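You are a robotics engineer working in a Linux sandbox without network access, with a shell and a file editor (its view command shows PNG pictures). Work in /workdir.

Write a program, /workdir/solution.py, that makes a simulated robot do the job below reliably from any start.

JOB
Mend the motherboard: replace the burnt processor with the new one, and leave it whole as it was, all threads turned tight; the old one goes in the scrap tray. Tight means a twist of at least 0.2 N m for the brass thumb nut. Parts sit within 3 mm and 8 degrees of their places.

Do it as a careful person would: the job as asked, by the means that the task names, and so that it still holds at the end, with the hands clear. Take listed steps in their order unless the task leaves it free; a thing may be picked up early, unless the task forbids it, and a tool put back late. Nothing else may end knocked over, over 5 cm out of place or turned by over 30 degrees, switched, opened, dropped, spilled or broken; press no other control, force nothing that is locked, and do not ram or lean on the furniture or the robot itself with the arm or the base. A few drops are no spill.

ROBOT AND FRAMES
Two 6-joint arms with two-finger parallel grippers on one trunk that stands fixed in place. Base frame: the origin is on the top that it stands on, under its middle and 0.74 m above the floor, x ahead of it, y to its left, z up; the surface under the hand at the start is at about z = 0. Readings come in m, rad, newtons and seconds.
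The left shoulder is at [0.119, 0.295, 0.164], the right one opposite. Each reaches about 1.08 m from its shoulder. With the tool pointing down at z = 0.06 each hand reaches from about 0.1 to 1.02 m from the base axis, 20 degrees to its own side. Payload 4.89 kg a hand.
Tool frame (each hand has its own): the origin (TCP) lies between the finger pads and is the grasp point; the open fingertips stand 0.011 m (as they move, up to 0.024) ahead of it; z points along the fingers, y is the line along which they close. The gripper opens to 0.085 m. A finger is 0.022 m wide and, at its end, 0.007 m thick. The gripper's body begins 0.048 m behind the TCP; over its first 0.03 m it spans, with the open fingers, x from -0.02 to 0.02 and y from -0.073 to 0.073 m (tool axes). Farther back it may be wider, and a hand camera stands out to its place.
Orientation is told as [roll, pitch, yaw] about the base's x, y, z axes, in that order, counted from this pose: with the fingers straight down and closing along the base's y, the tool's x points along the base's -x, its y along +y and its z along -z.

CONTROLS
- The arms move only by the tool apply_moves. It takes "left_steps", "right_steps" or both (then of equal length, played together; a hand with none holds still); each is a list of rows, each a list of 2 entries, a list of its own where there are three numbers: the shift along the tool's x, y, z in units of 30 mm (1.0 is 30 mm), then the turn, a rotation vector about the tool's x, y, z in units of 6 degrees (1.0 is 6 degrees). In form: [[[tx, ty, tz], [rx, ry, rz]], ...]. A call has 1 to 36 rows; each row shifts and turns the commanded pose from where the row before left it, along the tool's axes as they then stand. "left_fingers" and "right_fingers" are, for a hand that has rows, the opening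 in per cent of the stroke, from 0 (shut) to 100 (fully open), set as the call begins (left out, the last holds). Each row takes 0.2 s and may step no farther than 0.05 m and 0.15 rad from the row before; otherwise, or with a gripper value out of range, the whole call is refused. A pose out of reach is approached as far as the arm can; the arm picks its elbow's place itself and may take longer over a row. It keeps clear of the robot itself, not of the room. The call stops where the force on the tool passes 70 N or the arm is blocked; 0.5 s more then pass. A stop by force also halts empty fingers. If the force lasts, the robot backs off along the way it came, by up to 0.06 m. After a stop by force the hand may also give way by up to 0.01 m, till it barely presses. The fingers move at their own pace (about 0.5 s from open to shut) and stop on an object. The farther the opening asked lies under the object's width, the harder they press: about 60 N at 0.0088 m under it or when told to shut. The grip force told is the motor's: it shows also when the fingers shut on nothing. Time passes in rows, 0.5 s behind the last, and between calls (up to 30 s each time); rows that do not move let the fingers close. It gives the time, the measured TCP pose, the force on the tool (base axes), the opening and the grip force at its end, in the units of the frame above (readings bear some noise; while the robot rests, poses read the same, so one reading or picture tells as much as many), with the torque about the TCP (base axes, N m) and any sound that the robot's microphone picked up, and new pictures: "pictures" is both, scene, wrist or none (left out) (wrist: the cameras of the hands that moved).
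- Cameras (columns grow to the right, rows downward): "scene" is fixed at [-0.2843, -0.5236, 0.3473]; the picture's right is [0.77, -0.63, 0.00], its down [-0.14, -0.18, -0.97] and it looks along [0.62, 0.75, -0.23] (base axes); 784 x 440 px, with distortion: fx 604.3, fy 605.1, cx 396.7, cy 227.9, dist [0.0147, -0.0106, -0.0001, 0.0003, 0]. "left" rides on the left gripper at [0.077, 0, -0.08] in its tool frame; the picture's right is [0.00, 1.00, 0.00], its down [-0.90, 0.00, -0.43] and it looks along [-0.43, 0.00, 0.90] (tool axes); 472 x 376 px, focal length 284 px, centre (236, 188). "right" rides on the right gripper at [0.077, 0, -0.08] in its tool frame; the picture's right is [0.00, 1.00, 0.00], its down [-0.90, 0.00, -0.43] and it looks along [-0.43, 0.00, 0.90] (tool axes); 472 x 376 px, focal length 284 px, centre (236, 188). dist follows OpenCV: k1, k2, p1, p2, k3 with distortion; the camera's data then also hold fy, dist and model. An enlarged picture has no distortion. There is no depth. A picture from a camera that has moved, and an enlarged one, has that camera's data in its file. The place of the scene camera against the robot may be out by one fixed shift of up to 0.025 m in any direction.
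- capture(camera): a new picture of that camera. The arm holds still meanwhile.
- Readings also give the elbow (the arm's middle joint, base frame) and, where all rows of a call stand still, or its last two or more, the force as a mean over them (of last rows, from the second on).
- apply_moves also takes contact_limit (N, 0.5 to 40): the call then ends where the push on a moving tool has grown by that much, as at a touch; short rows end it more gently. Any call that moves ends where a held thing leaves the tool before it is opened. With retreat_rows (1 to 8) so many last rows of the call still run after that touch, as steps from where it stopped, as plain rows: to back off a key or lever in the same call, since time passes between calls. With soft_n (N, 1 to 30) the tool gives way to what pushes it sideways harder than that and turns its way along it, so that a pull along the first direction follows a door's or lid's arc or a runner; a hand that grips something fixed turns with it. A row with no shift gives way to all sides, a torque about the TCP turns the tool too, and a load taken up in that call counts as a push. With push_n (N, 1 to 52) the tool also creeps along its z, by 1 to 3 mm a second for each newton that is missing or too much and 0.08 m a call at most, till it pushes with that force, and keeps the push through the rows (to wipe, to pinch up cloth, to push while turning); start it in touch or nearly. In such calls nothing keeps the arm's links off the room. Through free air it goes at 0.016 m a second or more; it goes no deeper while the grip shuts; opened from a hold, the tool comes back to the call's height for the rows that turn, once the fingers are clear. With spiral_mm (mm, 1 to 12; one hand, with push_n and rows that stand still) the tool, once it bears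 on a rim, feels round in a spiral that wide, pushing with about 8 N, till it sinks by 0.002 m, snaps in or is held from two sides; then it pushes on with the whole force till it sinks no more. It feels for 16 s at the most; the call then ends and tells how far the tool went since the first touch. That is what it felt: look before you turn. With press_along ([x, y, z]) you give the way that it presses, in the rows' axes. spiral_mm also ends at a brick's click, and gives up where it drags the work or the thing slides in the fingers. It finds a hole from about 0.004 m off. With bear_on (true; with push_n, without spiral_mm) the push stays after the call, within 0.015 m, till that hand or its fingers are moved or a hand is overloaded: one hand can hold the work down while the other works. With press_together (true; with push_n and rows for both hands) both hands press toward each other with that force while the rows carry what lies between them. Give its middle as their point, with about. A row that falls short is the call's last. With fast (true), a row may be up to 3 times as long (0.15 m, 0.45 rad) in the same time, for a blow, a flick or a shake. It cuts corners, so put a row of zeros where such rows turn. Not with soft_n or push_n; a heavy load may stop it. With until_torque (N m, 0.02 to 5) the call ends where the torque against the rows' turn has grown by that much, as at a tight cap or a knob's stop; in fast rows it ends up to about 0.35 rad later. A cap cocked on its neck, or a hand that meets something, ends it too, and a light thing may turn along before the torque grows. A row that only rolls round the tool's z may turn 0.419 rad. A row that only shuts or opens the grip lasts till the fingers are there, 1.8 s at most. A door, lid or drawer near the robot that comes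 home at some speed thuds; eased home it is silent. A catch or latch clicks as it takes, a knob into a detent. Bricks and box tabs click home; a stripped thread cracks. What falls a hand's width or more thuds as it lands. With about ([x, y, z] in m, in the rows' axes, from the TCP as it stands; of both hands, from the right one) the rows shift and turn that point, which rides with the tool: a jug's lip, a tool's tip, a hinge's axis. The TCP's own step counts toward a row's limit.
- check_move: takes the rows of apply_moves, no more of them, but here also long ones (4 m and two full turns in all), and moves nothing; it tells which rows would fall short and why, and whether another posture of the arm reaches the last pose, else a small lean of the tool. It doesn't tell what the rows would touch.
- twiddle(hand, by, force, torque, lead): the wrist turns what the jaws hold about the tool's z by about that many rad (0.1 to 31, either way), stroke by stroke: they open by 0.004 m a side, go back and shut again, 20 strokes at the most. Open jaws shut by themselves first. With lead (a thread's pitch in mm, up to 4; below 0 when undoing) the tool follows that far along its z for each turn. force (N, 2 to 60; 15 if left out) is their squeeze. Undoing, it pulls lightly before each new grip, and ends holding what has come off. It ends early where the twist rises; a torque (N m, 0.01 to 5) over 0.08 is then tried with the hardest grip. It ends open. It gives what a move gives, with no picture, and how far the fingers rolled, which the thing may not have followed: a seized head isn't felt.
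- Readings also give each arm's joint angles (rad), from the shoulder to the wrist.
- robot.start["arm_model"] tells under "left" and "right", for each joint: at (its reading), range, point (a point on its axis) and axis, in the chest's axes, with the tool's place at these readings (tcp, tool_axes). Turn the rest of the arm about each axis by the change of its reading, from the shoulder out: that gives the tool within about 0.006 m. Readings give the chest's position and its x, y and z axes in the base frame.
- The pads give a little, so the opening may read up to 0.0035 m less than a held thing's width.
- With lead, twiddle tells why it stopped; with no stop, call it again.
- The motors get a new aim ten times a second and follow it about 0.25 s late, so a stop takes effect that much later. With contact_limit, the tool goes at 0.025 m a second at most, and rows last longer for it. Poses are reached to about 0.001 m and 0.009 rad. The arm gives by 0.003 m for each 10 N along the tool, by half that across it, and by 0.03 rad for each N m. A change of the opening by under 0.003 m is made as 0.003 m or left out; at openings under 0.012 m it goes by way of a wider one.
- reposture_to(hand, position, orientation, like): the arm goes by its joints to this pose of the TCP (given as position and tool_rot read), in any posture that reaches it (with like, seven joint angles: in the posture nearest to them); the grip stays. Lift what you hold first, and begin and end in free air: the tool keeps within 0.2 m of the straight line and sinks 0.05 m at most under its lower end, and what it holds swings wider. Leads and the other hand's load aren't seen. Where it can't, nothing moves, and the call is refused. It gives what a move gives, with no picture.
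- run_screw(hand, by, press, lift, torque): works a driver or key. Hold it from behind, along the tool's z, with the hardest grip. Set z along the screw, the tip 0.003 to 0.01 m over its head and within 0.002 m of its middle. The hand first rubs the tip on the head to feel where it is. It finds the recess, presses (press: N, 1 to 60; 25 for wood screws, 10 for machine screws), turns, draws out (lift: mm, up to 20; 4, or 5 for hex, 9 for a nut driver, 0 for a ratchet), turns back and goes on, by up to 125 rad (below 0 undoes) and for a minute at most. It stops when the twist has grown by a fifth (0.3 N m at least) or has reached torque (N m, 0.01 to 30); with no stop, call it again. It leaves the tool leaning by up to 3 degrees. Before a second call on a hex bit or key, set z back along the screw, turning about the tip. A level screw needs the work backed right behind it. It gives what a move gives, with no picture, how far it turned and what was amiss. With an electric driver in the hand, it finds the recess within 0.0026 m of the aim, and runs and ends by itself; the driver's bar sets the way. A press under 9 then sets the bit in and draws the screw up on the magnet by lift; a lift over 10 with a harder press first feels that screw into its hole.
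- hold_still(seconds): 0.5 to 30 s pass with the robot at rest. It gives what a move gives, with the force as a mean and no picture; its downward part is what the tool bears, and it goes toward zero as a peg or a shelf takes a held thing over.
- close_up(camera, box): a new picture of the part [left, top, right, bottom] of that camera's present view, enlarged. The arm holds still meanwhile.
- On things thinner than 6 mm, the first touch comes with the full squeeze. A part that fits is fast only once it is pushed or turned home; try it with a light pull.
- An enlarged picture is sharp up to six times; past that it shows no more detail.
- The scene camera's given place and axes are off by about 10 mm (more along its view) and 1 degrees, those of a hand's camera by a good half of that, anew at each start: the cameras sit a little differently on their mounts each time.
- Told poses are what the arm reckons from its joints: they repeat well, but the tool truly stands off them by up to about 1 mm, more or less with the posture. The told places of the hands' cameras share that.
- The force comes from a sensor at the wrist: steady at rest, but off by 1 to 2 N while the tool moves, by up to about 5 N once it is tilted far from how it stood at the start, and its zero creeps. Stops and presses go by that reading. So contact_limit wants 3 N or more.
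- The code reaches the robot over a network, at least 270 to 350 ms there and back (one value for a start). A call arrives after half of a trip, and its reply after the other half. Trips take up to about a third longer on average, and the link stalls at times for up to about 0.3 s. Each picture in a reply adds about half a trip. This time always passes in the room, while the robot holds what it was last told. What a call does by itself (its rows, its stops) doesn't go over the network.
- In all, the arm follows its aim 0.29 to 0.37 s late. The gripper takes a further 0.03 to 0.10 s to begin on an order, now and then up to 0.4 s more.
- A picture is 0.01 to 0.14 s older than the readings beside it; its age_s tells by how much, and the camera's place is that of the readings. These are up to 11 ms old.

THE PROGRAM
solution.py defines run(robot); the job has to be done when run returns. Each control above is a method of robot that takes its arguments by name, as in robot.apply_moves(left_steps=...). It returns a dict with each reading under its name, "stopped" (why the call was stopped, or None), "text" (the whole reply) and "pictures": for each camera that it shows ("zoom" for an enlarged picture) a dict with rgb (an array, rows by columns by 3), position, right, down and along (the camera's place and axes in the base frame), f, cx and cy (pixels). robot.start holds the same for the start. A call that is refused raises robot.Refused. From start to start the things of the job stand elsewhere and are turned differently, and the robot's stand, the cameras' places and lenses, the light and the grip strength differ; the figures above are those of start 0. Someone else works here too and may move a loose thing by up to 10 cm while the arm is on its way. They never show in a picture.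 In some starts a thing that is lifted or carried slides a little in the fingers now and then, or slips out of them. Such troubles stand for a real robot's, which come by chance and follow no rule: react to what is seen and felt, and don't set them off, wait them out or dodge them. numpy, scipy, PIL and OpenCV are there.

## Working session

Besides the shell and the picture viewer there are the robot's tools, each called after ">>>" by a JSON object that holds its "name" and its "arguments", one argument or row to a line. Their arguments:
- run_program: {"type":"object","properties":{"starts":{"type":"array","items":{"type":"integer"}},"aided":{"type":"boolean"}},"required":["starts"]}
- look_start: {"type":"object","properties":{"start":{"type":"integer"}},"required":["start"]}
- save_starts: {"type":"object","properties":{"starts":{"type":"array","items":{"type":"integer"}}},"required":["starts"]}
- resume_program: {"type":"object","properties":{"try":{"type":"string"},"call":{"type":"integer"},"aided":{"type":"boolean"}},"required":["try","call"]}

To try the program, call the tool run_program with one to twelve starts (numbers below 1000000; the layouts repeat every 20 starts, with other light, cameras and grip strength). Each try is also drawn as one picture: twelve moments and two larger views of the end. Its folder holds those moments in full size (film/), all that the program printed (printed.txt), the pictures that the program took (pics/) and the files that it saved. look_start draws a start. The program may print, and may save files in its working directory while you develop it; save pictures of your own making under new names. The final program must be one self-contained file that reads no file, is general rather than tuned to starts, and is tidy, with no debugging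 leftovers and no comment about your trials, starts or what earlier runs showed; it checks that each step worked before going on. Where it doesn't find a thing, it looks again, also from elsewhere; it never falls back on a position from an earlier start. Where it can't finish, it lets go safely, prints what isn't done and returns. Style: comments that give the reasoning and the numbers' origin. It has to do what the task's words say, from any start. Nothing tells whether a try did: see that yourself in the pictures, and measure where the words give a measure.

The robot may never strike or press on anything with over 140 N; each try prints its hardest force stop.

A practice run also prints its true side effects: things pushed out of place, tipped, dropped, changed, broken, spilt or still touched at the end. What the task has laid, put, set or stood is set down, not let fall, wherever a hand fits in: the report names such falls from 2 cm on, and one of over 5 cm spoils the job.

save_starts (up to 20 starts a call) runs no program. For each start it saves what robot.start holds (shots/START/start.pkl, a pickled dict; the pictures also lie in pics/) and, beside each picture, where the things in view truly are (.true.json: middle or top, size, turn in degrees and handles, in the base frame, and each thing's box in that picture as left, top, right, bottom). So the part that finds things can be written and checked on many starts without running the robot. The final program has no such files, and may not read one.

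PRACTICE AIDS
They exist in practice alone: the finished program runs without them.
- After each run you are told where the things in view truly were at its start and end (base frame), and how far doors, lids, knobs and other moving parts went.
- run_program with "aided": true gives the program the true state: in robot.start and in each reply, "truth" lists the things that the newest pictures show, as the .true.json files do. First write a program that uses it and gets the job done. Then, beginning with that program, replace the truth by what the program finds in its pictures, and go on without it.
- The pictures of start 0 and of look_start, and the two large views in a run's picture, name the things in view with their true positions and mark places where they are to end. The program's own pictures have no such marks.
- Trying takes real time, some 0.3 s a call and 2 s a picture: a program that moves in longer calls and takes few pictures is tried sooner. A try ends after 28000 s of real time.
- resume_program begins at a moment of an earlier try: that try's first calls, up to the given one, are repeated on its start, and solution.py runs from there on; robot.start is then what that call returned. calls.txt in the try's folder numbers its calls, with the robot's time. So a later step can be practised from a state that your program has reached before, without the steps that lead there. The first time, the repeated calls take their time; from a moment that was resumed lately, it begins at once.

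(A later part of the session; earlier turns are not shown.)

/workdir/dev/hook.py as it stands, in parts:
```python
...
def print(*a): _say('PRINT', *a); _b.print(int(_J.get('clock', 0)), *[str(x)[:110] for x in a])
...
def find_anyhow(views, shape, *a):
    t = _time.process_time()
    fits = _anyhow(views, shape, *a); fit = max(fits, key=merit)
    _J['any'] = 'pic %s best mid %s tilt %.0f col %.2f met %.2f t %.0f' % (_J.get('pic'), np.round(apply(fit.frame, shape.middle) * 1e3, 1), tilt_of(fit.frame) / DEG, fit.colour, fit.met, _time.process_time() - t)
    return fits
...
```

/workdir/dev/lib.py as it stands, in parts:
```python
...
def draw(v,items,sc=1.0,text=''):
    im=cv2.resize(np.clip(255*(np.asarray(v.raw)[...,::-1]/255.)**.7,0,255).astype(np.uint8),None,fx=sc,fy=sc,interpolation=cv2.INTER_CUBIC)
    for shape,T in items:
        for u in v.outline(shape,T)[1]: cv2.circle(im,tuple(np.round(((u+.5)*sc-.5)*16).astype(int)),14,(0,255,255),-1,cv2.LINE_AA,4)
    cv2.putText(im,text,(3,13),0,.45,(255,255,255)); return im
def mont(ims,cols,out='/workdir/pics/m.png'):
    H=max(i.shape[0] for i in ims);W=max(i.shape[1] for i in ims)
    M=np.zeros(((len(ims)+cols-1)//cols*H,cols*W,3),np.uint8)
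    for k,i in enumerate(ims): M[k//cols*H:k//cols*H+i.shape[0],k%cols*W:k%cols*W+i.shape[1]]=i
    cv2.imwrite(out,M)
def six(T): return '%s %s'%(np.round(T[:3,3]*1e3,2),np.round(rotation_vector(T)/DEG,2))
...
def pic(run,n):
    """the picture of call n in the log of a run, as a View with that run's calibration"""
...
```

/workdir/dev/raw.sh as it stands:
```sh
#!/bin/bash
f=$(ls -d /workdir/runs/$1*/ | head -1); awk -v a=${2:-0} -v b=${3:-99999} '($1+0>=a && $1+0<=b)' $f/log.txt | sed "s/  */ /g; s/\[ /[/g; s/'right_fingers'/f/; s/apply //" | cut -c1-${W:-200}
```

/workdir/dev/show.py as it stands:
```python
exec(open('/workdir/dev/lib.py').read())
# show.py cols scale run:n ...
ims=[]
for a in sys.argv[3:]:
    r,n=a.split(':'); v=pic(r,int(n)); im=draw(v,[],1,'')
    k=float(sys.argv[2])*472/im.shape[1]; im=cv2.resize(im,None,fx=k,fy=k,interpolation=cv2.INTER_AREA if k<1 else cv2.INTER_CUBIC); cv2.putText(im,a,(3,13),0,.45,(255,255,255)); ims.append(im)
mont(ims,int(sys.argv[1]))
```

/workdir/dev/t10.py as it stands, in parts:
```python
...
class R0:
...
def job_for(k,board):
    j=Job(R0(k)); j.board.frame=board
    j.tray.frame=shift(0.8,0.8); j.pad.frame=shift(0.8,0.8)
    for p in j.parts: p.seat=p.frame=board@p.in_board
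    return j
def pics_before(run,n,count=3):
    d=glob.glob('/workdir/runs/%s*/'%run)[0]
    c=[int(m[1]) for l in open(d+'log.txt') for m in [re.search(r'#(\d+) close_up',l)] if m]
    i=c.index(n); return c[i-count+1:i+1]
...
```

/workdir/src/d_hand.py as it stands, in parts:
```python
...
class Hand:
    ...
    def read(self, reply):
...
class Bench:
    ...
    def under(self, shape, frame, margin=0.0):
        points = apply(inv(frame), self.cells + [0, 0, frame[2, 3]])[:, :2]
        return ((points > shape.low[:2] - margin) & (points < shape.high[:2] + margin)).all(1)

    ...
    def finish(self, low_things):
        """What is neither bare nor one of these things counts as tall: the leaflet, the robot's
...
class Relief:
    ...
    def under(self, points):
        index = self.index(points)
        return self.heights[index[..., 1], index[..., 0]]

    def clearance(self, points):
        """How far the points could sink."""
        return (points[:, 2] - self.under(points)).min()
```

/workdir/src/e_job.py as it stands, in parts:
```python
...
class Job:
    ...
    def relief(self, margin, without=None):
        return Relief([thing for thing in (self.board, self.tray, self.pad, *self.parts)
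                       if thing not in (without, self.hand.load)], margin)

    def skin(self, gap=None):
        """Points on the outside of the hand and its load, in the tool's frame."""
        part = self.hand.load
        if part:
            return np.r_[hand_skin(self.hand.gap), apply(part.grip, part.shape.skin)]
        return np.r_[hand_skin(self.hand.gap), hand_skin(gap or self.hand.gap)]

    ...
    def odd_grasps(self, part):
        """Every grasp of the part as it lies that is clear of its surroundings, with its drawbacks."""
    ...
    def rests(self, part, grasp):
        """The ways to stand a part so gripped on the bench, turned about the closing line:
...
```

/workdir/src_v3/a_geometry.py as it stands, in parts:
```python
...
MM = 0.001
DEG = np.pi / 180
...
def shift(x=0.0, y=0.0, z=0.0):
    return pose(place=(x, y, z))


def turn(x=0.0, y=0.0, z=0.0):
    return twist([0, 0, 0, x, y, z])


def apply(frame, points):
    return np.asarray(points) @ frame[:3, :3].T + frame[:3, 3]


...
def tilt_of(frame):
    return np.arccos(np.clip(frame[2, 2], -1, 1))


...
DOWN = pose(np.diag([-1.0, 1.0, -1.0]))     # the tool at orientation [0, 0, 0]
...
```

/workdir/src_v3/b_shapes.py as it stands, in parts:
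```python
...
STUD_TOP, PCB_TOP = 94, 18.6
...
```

View /workdir/pics/m.png

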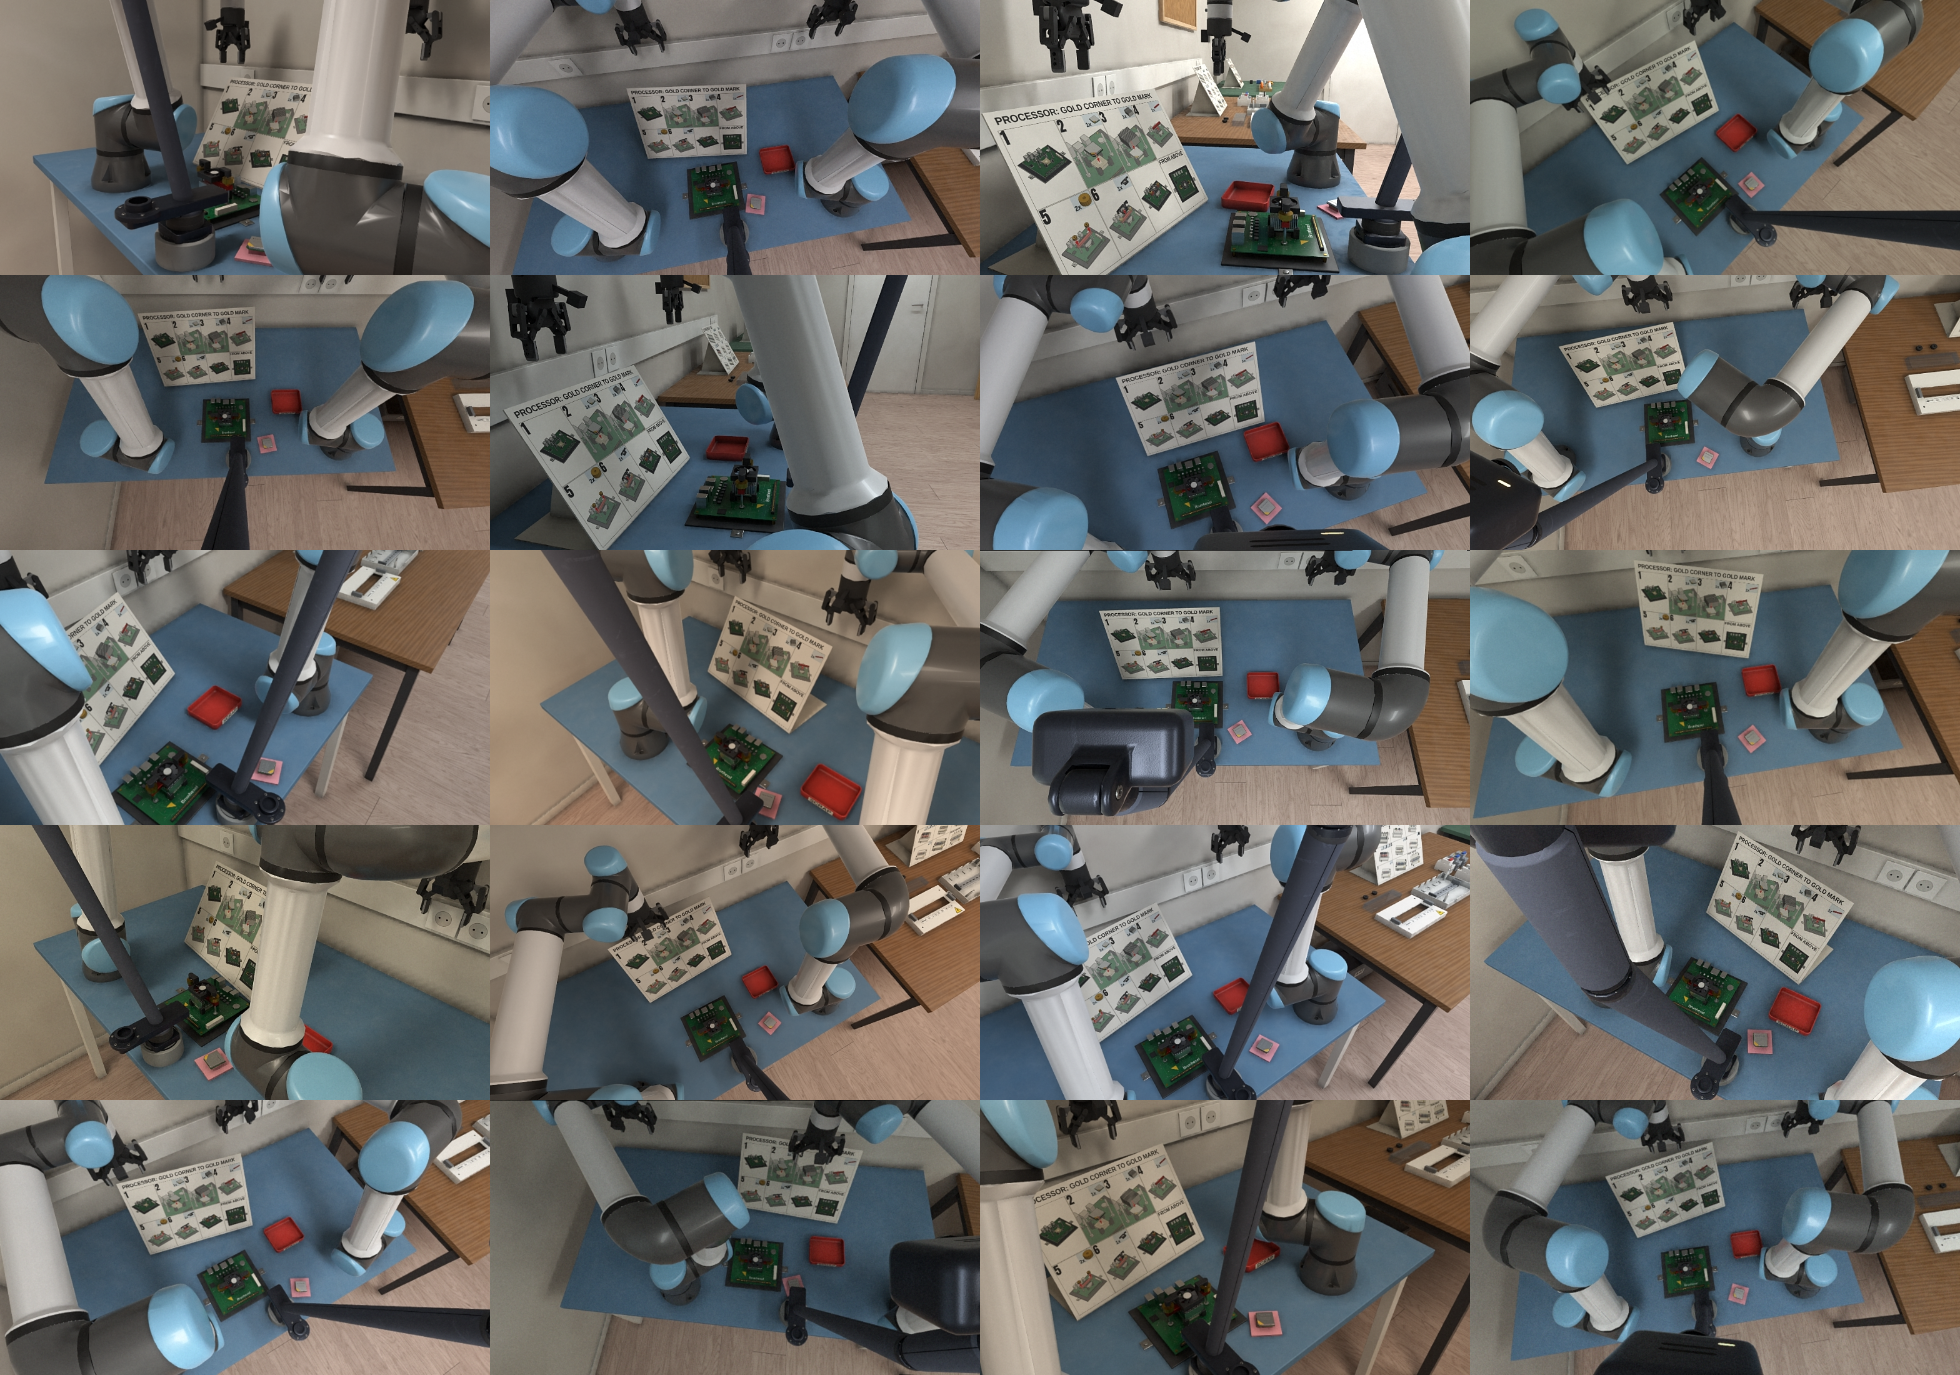

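```bash
cd /workdir && W=230 dev/raw.sh 021_start37 646.6 669.1 | grep -v 'check:' | head -20; W=230 dev/raw.sh 021_start36 945.6 1403 | grep -v 'check:\|close_up\|capture\|LOCATE\|Looking\|SUSP\|f: 100' | head -60; python3 dev/show.py 3 1 021_start37:370 021_start37:376 021_start36:464 021_start36:486 021_start19:101 021_start19:117
```

```text
 646.6 #369 35 {f: 100.0} [169.6 147.7 140.1] [-0.2 0.1 179.8] F [-0.6, 0.3, -1.1] Mz 0.02 gap 85.1 0.1 
 646.6 #370 close_up [130, 95, 344, 265] 
 646.6 INSPECT burnt processor True at [170. 148. 25.] pic 370 best mid [170.2 147.5 30.4] tilt 0 col 0.93 met 0.73 t 5 took mid [170. 147. 30.] tilt 0 T [170 147 31] y-75.0 t5
 660.8 #373 36 {f: 61.2} [170.3 148. 149.3] [0. 0. -66.6] F [-0.2, -0.4, -0.1] Mz 0.0 gap 52.5 0.0 
 662.8 #374 5 {f: 61.2} [170. 147.5 82.8] [0. 0. -74.5] F [-0.8, 0.0, 0.4] Mz 0.03 gap 52.5 0.0 
 664.2 #375 2 [170.3 147.5 71.8] [0. 0. -74.5] F [-0.1, 0.2, -0.3] Mz 0.04 gap 52.5 0.0 
 666.3 #376 6 {'contact_limit': 5} [170.5 148.2 52.6] [-0.1 0. -74.6] F [-0.4, 0.8, 0.6] Mz -0.01 gap 52.5 0.0 >> stopped in row 6 (right hand): the force on the tool changed by as much as was asked; the commanded pose now lies on
 667.5 #377 1 {f: 61.2} [170.5 148. 52.8] [0. 0. -74.5] F [-0.6, 0.0, 0.2] Mz 0.02 gap 52.5 0.1 
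 669.1 #378 3 [170.4 147.7 82.1] [0. 0. -74.5] F [-0.8, -0.4, 0.1] Mz 0.01 gap 52.5 0.2 
 669.1 LOCATE burnt processor
 669.1 PRINT Looking for the burnt processor.
 945.6 INSPECT new processor True at [114. -41. 0.] pic 486 best mid [114.4 -40.3 2.6] tilt 180 col 0.89 met 0.70 t 5 took mid [114. -40. 3.] tilt 180 T [115 -40 3] y83.0 t180
 945.6 SET_RIGHT new processor
 956.1 #489 9 {f: 61.2} [114.8 -40.3 60.9] [0. 0.1 173.1] F [0.7, 0.8, 0.3] Mz 0.01 gap 52.4 0.1 
 957.5 #490 2 [113.9 -40.1 51.3] [-0.1 0.1 173.1] F [0.3, 0.3, 1.0] Mz 0.02 gap 52.4 0.1 
 960.0 #491 7 {'contact_limit': 5} [114.7 -40.5 26. ] [0. -0.4 173.1] F [1.3, 0.6, 1.5] Mz 0.03 gap 52.4 0.0 
 961.5 #492 1 {f: 35.3} [114.8 -40.1 28.6] [0. -0.3 173.1] F [0.4, 0.7, 8.9] Mz 0.0 gap 30.4 0.1 
 963.4 #493 1 {f: 61.2} [114.7 -40.4 28.7] [0. -0.3 173.1] F [0.8, 1.1, 0.4] Mz 0.02 gap 52.4 0.1 
 965.0 #494 3 [114.7 -40.4 58.7] [0.3 -0.2 173.6] F [0.6, 0.4, 0.2] Mz 0.01 gap 52.4 0.1 
 994.4 INSPECT new processor True at [114. -40. 0.] pic 510 best mid [114.3 -39.3 2.9] tilt 180 col 0.89 met 0.68 t 6 took mid [114. -39. 3.] tilt 180 T [114 -39 3] y84.0 t180
 994.4 SET_RIGHT new processor
1009.1 #513 31 {f: 61.2} [114.6 -39.6 61.6] [-0.1 0. -6.1] F [1.3, 0.4, 0.6] Mz 0.01 gap 52.4 0.0 
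1010.6 #514 2 [114.9 -39. 51.9] [-0.1 0. -6.1] F [0.3, 1.2, 0.6] Mz 0.01 gap 52.4 0.2 
1013.1 #515 7 {'contact_limit': 5} [114. -39.3 26.7] [-0.1 0. -6.1] F [1.1, 0.6, 1.2] Mz 0.02 gap 52.4 0.1 
1014.6 #516 1 {f: 35.3} [113.9 -39.1 28.5] [-0.2 0. -6.1] F [-0.2, -0.2, 7.7] Mz 0.0 gap 30.4 1.3 
1016.4 #517 1 {f: 61.2} [113.9 -39.2 28.5] [-0.2 0. -6.1] F [0.7, 0.8, 0.9] Mz 0.0 gap 52.4 0.0 
1018.1 #518 3 [114.2 -39.5 59.8] [0.4 0.1 -6.6] F [0.7, 0.9, -0.1] Mz -0.01 gap 52.4 0.1 
1048.0 INSPECT new processor True at [114. -40. 0.] pic 534 best mid [114.2 -39.6 2.4] tilt 180 col 0.88 met 0.72 t 5 took mid [114. -40. 2.] tilt 180 T [114 -39 3] y84.0 t180
1048.0 SET_RIGHT new processor
1059.8 #537 19 {f: 61.2} [115.4 -30.4 59.6] [0.1 0.1 84.2] F [0.5, 0.5, 0.5] Mz 0.01 gap 52.4 0.1 
1061.3 #538 2 [114.9 -31.2 48.7] [-0.4 0.1 83.7] F [0.9, 0.5, 1.0] Mz 0.0 gap 52.4 0.0 
1063.6 #539 6 {'contact_limit': 5} [115. -30.4 23.6] [0.2 -0.3 83.7] F [0.6, 0.4, 1.2] Mz 0.02 gap 52.4 0.0 
1065.1 #540 1 {f: 35.3} [115. -30.4 23.7] [0.2 -0.3 83.7] F [0.7, 0.7, 1.6] Mz 0.02 gap 39.9 39.4 
1066.9 #541 4 [114.9 -30.3 35.5] [0.2 -0.3 83.7] F [0.6, 0.6, 0.1] Mz 0.0 gap 39.9 38.9 
1066.9 FREE_PLACE new processor
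1066.9 PLACE [480. -260. 6.][120.1 -134.1 -0. ]
1066.9 SET_DOWN new processor
1076.0 #544 36 [482.6 -250.1 43.4] [0.1 0. 83.7] F [0.2, 0.5, -0.1] Mz 0.0 gap 39.9 38.9 
1077.4 #545 2 [480.2 -250.4 42.3] [0.1 0. 83.7] F [0.4, 0.8, 0.1] Mz 0.0 gap 39.9 38.7 
1080.7 #546 11 {'contact_limit': 5} [481.2 -251.9 23.7] [-0.3 -0.1 83.7] F [0.6, 0.5, 1.0] Mz 0.01 gap 39.9 39.3 
1082.6 #547 1 {f: 61.1} [481.2 -251.9 23.6] [-0.3 -0.1 83.7] F [0.6, 0.2, 0.4] Mz 0.02 gap 52.1 0.0 
1084.5 #548 4 [481.1 -252. 48.5] [-0.3 -0.1 83.7] F [0.7, 0.7, 0.0] Mz 0.0 gap 52.1 0.0 
1108.9 INSPECT new processor True at [480. -262. -0.] pic 564 best mid [480.1 -261.3 2.3] tilt 180 col 1.00 met 0.81 t 6 took mid [480. -261. 2.] tilt 180 T [480 -261 3] y84.0 t180
1108.9 SET_RIGHT new processor
1121.0 #567 19 {f: 61.2} [480.6 -261.3 58.3] [-0.2 0.1 -6.2] F [0.2, 0.7, 0.3] Mz 0.01 gap 52.1 0.0 
1122.5 #568 2 [479.6 -261.6 48.7] [0.3 0.2 -6.3] F [0.5, 0.8, 1.1] Mz 0.02 gap 52.1 0.1 
1124.8 #569 6 {'contact_limit': 5} [480.1 -261.4 23.8] [-0.1 -0.3 -6.2] F [0.6, 0.6, 0.4] Mz 0.01 gap 52.1 0.0 
1126.3 #570 1 {f: 35.3} [480.1 -261.4 23.8] [-0.1 -0.3 -6.3] F [0.7, 0.5, 0.4] Mz 0.03 gap 39.9 41.1 
1128.1 #571 4 [480.1 -261.4 35.7] [-0.1 -0.3 -6.3] F [0.9, 0.9, -0.4] Mz 0.0 gap 39.9 41.3 
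1128.1 FREE_PLACE new processor
1128.1 PLACE [480. -260. 6.][-9.9 -179.7 0. ]
1128.1 SET_DOWN new processor
1130.4 #574 2 [479.7 -259.3 42.7] [-0.2 0.2 -6.2] F [0.6, 0.1, -0.6] Mz -0.01 gap 39.9 40.8 
1133.6 #575 11 {'contact_limit': 5} [480.9 -260.3 24. ] [0.3 0.2 -6.3] F [0.7, 0.0, 0.9] Mz 0.02 gap 39.9 40.9 >> stopped in row 11 (right hand): the force on the tool changed by as much as was asked; the commanded pose now lies o
1135.1 #576 1 {f: 61.1} [480.9 -260.3 24. ] [0.3 0.2 -6.3] F [0.4, 0.0, 0.7] Mz 0.02 gap 51.7 0.0 
1137.0 #577 4 [480.7 -260.4 48.6] [0.3 0.2 -6.3] F [0.0, 0.9, -0.3] Mz 0.0 gap 52.1 0.0 
1163.0 INSPECT new processor True at [480. -261. 0.] pic 593 best mid [480.8 -260.5 2.4] tilt 180 col 1.00 met 0.81 t 5 took mid [481. -260. 2.] tilt 180 T [481 -260 3] y84.0 t180
1163.0 SET_RIGHT new processor
1172.7 #596 9 {f: 61.2} [481.1 -260.6 58.9] [-0.3 -0.2 -95.9] F [1.0, 0.2, 0.4] Mz 0.02 gap 52.4 0.0 
1174.2 #597 2 [480.8 -260.7 48.6] [0.1 0.4 -95.9] F [0.9, 0.2, -0.1] Mz 0.02 gap 52.4 0.1 
1176.4 #598 6 {'contact_limit': 5} [480.8 -260.6 23.6] [0.2 -0.1 -95.9] F [1.2, 0.5, 0.5] Mz 0.04 gap 52.4 0.0 
1178.0 #599 1 {f: 35.3} [480.8 -260.6 23.8] [0.3 -0.1 -96.4] F [0.7, 0.7, 1.1] Mz 0.02 gap 39.9 39.0 
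1179.8 #600 4 [480.7 -260.3 35.6] [0.2 -0.1 -96.4] F [0.5, 1.0, -0.5] Mz -0.01 gap 39.9 39.0 
1179.8 FREE_PLACE new processor
1179.8 PLACE [480. -260. 6.][-134.2 -120. 0. ]
1179.8 SET_DOWN new processor
1182.1 #603 2 [480.7 -260.5 42.9] [-0.3 -0.2 -96.4] F [0.3, 1.1, -0.4] Mz 0.0 gap 39.9 38.9 
1185.3 #604 11 {'contact_limit': 5} [480.3 -259.8 23.9] [0.2 -0.1 -96.4] F [1.5, 0.6, 1.2] Mz 0.01 gap 39.9 38.6 >> stopped in row 11 (right hand): the force on the tool changed by as much as was asked; the commanded pose now lies
1186.8 #605 1 {f: 61.1} [480.2 -259.8 23.8] [0.2 -0.1 -96.4] F [1.2, 0.7, 0.6] Mz 0.01 gap 52.1 0.0 
1188.7 #606 4 [479.8 -259.8 48.9] [0.2 -0.1 -96.4] F [0.7, 0.8, 0.2] Mz 0.0 gap 52.1 0.1 
1216.7 INSPECT new processor True at [480. -260. -0.] pic 622 best mid [480.1 -259.6 2.3] tilt 180 col 1.00 met 0.80 t 4 took mid [480. -260. 2.] tilt 180 T [480 -259 3] y84.0 t180Traceback (most recent call last):
  File "/workdir/dev/show.py", line 5, in <module>
    r,n=a.split(':'); v=pic(r,int(n)); im=draw(v,[],1,'')
                        ~~~^^^^^^^^^^
  File "<string>", line 29, in pic
ValueError: 376 is not in list
```

View /workdir/pics/m.png

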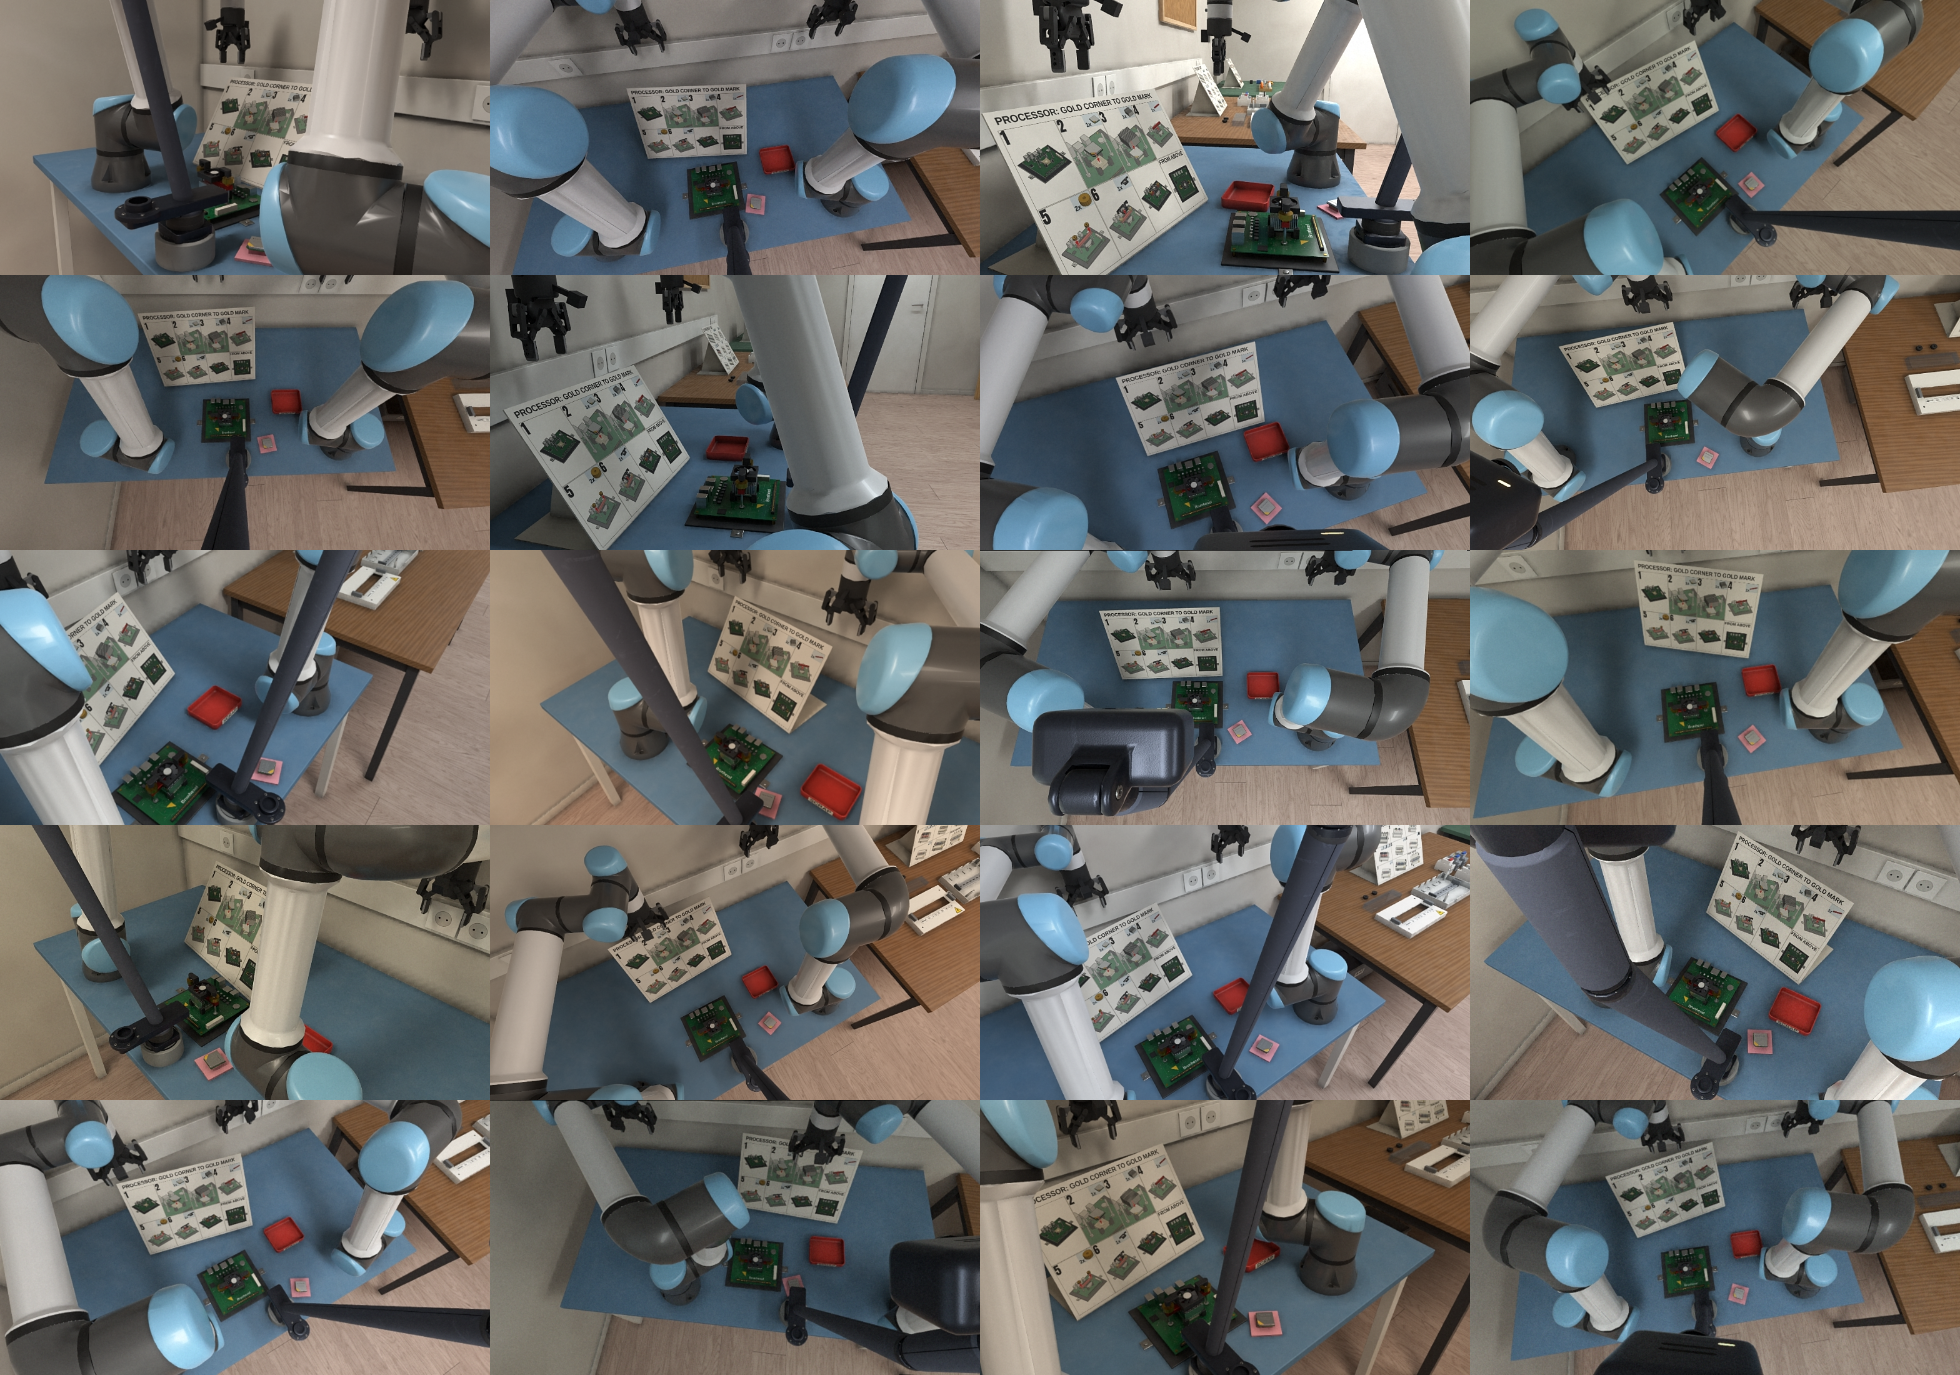

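```bash
cd /workdir && grep -c leant runs/*/log.txt 2>/dev/null | grep -v ':0'; cat > dev/t12.py <<'E'
__name__='x'; exec(open('/workdir/dev/t10.py').read())
v=pic('021_start19',101); j=job_for(19,v.board)
vs=[pic('021_start19',m) for m in pics_before('021_start19',101)]
th=j.fan; f=max(find_anyhow(vs,th.shape,th.period,np.array([.164,.104,.03])),key=merit)
o=apply(f.frame,th.shape.skin); fl=np.minimum(j.relief(-4*MM,th).under(o),PCB_TOP*MM); k=(o[:,2]-fl).argmin()
print('fan',six(f.frame),(o[:,2]-fl).min(),o[k],th.shape.skin[k],j.relief(6*MM,th).clearance(o))
print(R0(19).start['arm_model']['right'])
# cpu upside down
j.bench.bare[:]=True; j.bench.bare[:10]=False; j.bench.finish([])
p=j.new; p.frame=shift(.48,-.26,.0053)@turn(z=.3)@turn(x=np.pi)
g=list(j.odd_grasps(p)); print(len(g), sorted({round(tilt_of(a.tool@DOWN)/DEG) for a,_ in g}))
plans=[(10*r+c+.5*abs(l),round(tilt_of(a.tool@DOWN)/DEG),l/DEG,r) for a,c in g for r,l,rest in j.rests(p,a)]
print(sorted(plans)[:5])
ims=[cv2.resize(draw(w,[]),(472,376),interpolation=cv2.INTER_AREA) for w in (pic('021_start37',370),pic('021_start37',367),vs[0])]
mont(ims,3)
E
python3 dev/t12.py
```

```text
runs/016_start9/log.txt:3
runs/017_start11/log.txt:1
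runs/017_start12/log.txt:1
runs/017_start13/log.txt:401
runs/017_start14/log.txt:1
runs/021_start22/log.txt:3
runs/021_start36/log.txt:2
fan [175.37 141.82  15.35] [-20.63   2.95  18.7 ] -0.003953682073793763 [0.1655 0.1688 0.005 ] [0.     0.0305 0.    ] -0.06642262116576747
{'at': [-0.32079, -0.03421, 0.0, 1.69925, 1.66609, 1.57027, -0.31992], 'range': [[-2.96706, 2.96706], [-1.65806, 1.95477], [0.0, 0.0], [0.03491, 2.86234], [-1.15192, 4.76475], [-2.96706, 2.96706], [-3.05433, 3.05433]], 'point': [[0.06, -0.42, 0.0], [0.1035, -0.289, 0.0], [0.1035, -0.289, 0.0], [0.0484, -0.4088, 0.4248], [0.4188, -0.5318, 0.3879], [0.4588, -0.4113, 0.3879], [0.5538, -0.4428, 0.288]], 'axis': [[0.0, 0.0, 1.0], [0.3153, 0.949, 0.0], [0.0, 0.0, 0.0], [0.3153, 0.949, 0.0], [-0.3153, -0.949, 0.0], [-0.949, 0.3153, -0.0009], [0.001, 0.0001, -1.0]], 'slides': [False, False, False, False, False, False, False], 'tcp': [0.554, -0.4428, 0.1459], 'tool_axes': [[-1.0, 0.0008, -0.001], [0.0008, 1.0, 0.0001], [0.001, 0.0001, -1.0]]}
116 [0, 10, 20, 30, 40, 50, 60, 70]
[(np.float64(6.840796326794896), 70, np.float64(-40.0), np.float64(0.5)), (np.float64(6.840796326794896), 70, np.float64(-40.0), np.float64(0.5)), (np.float64(6.840796326794896), 70, np.float64(-40.0), np.float64(0.5)), (np.float64(6.840796326794896), 70, np.float64(-40.0), np.float64(0.5)), (np.float64(19.84), 0, np.float64(-7.0167092985348775e-15), np.float64(2.0))]Traceback (most recent call last):
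  File "/workdir/dev/t12.py", line 14, in <module>
    ims=[cv2.resize(draw(w,[]),(472,376),interpolation=cv2.INTER_AREA) for w in (pic('021_start37',370),pic('021_start37',367),vs[0])]
                                                                                                        ~~~^^^^^^^^^^^^^^^^^^^
  File "<string>", line 29, in pic
ValueError: 367 is not in list
```

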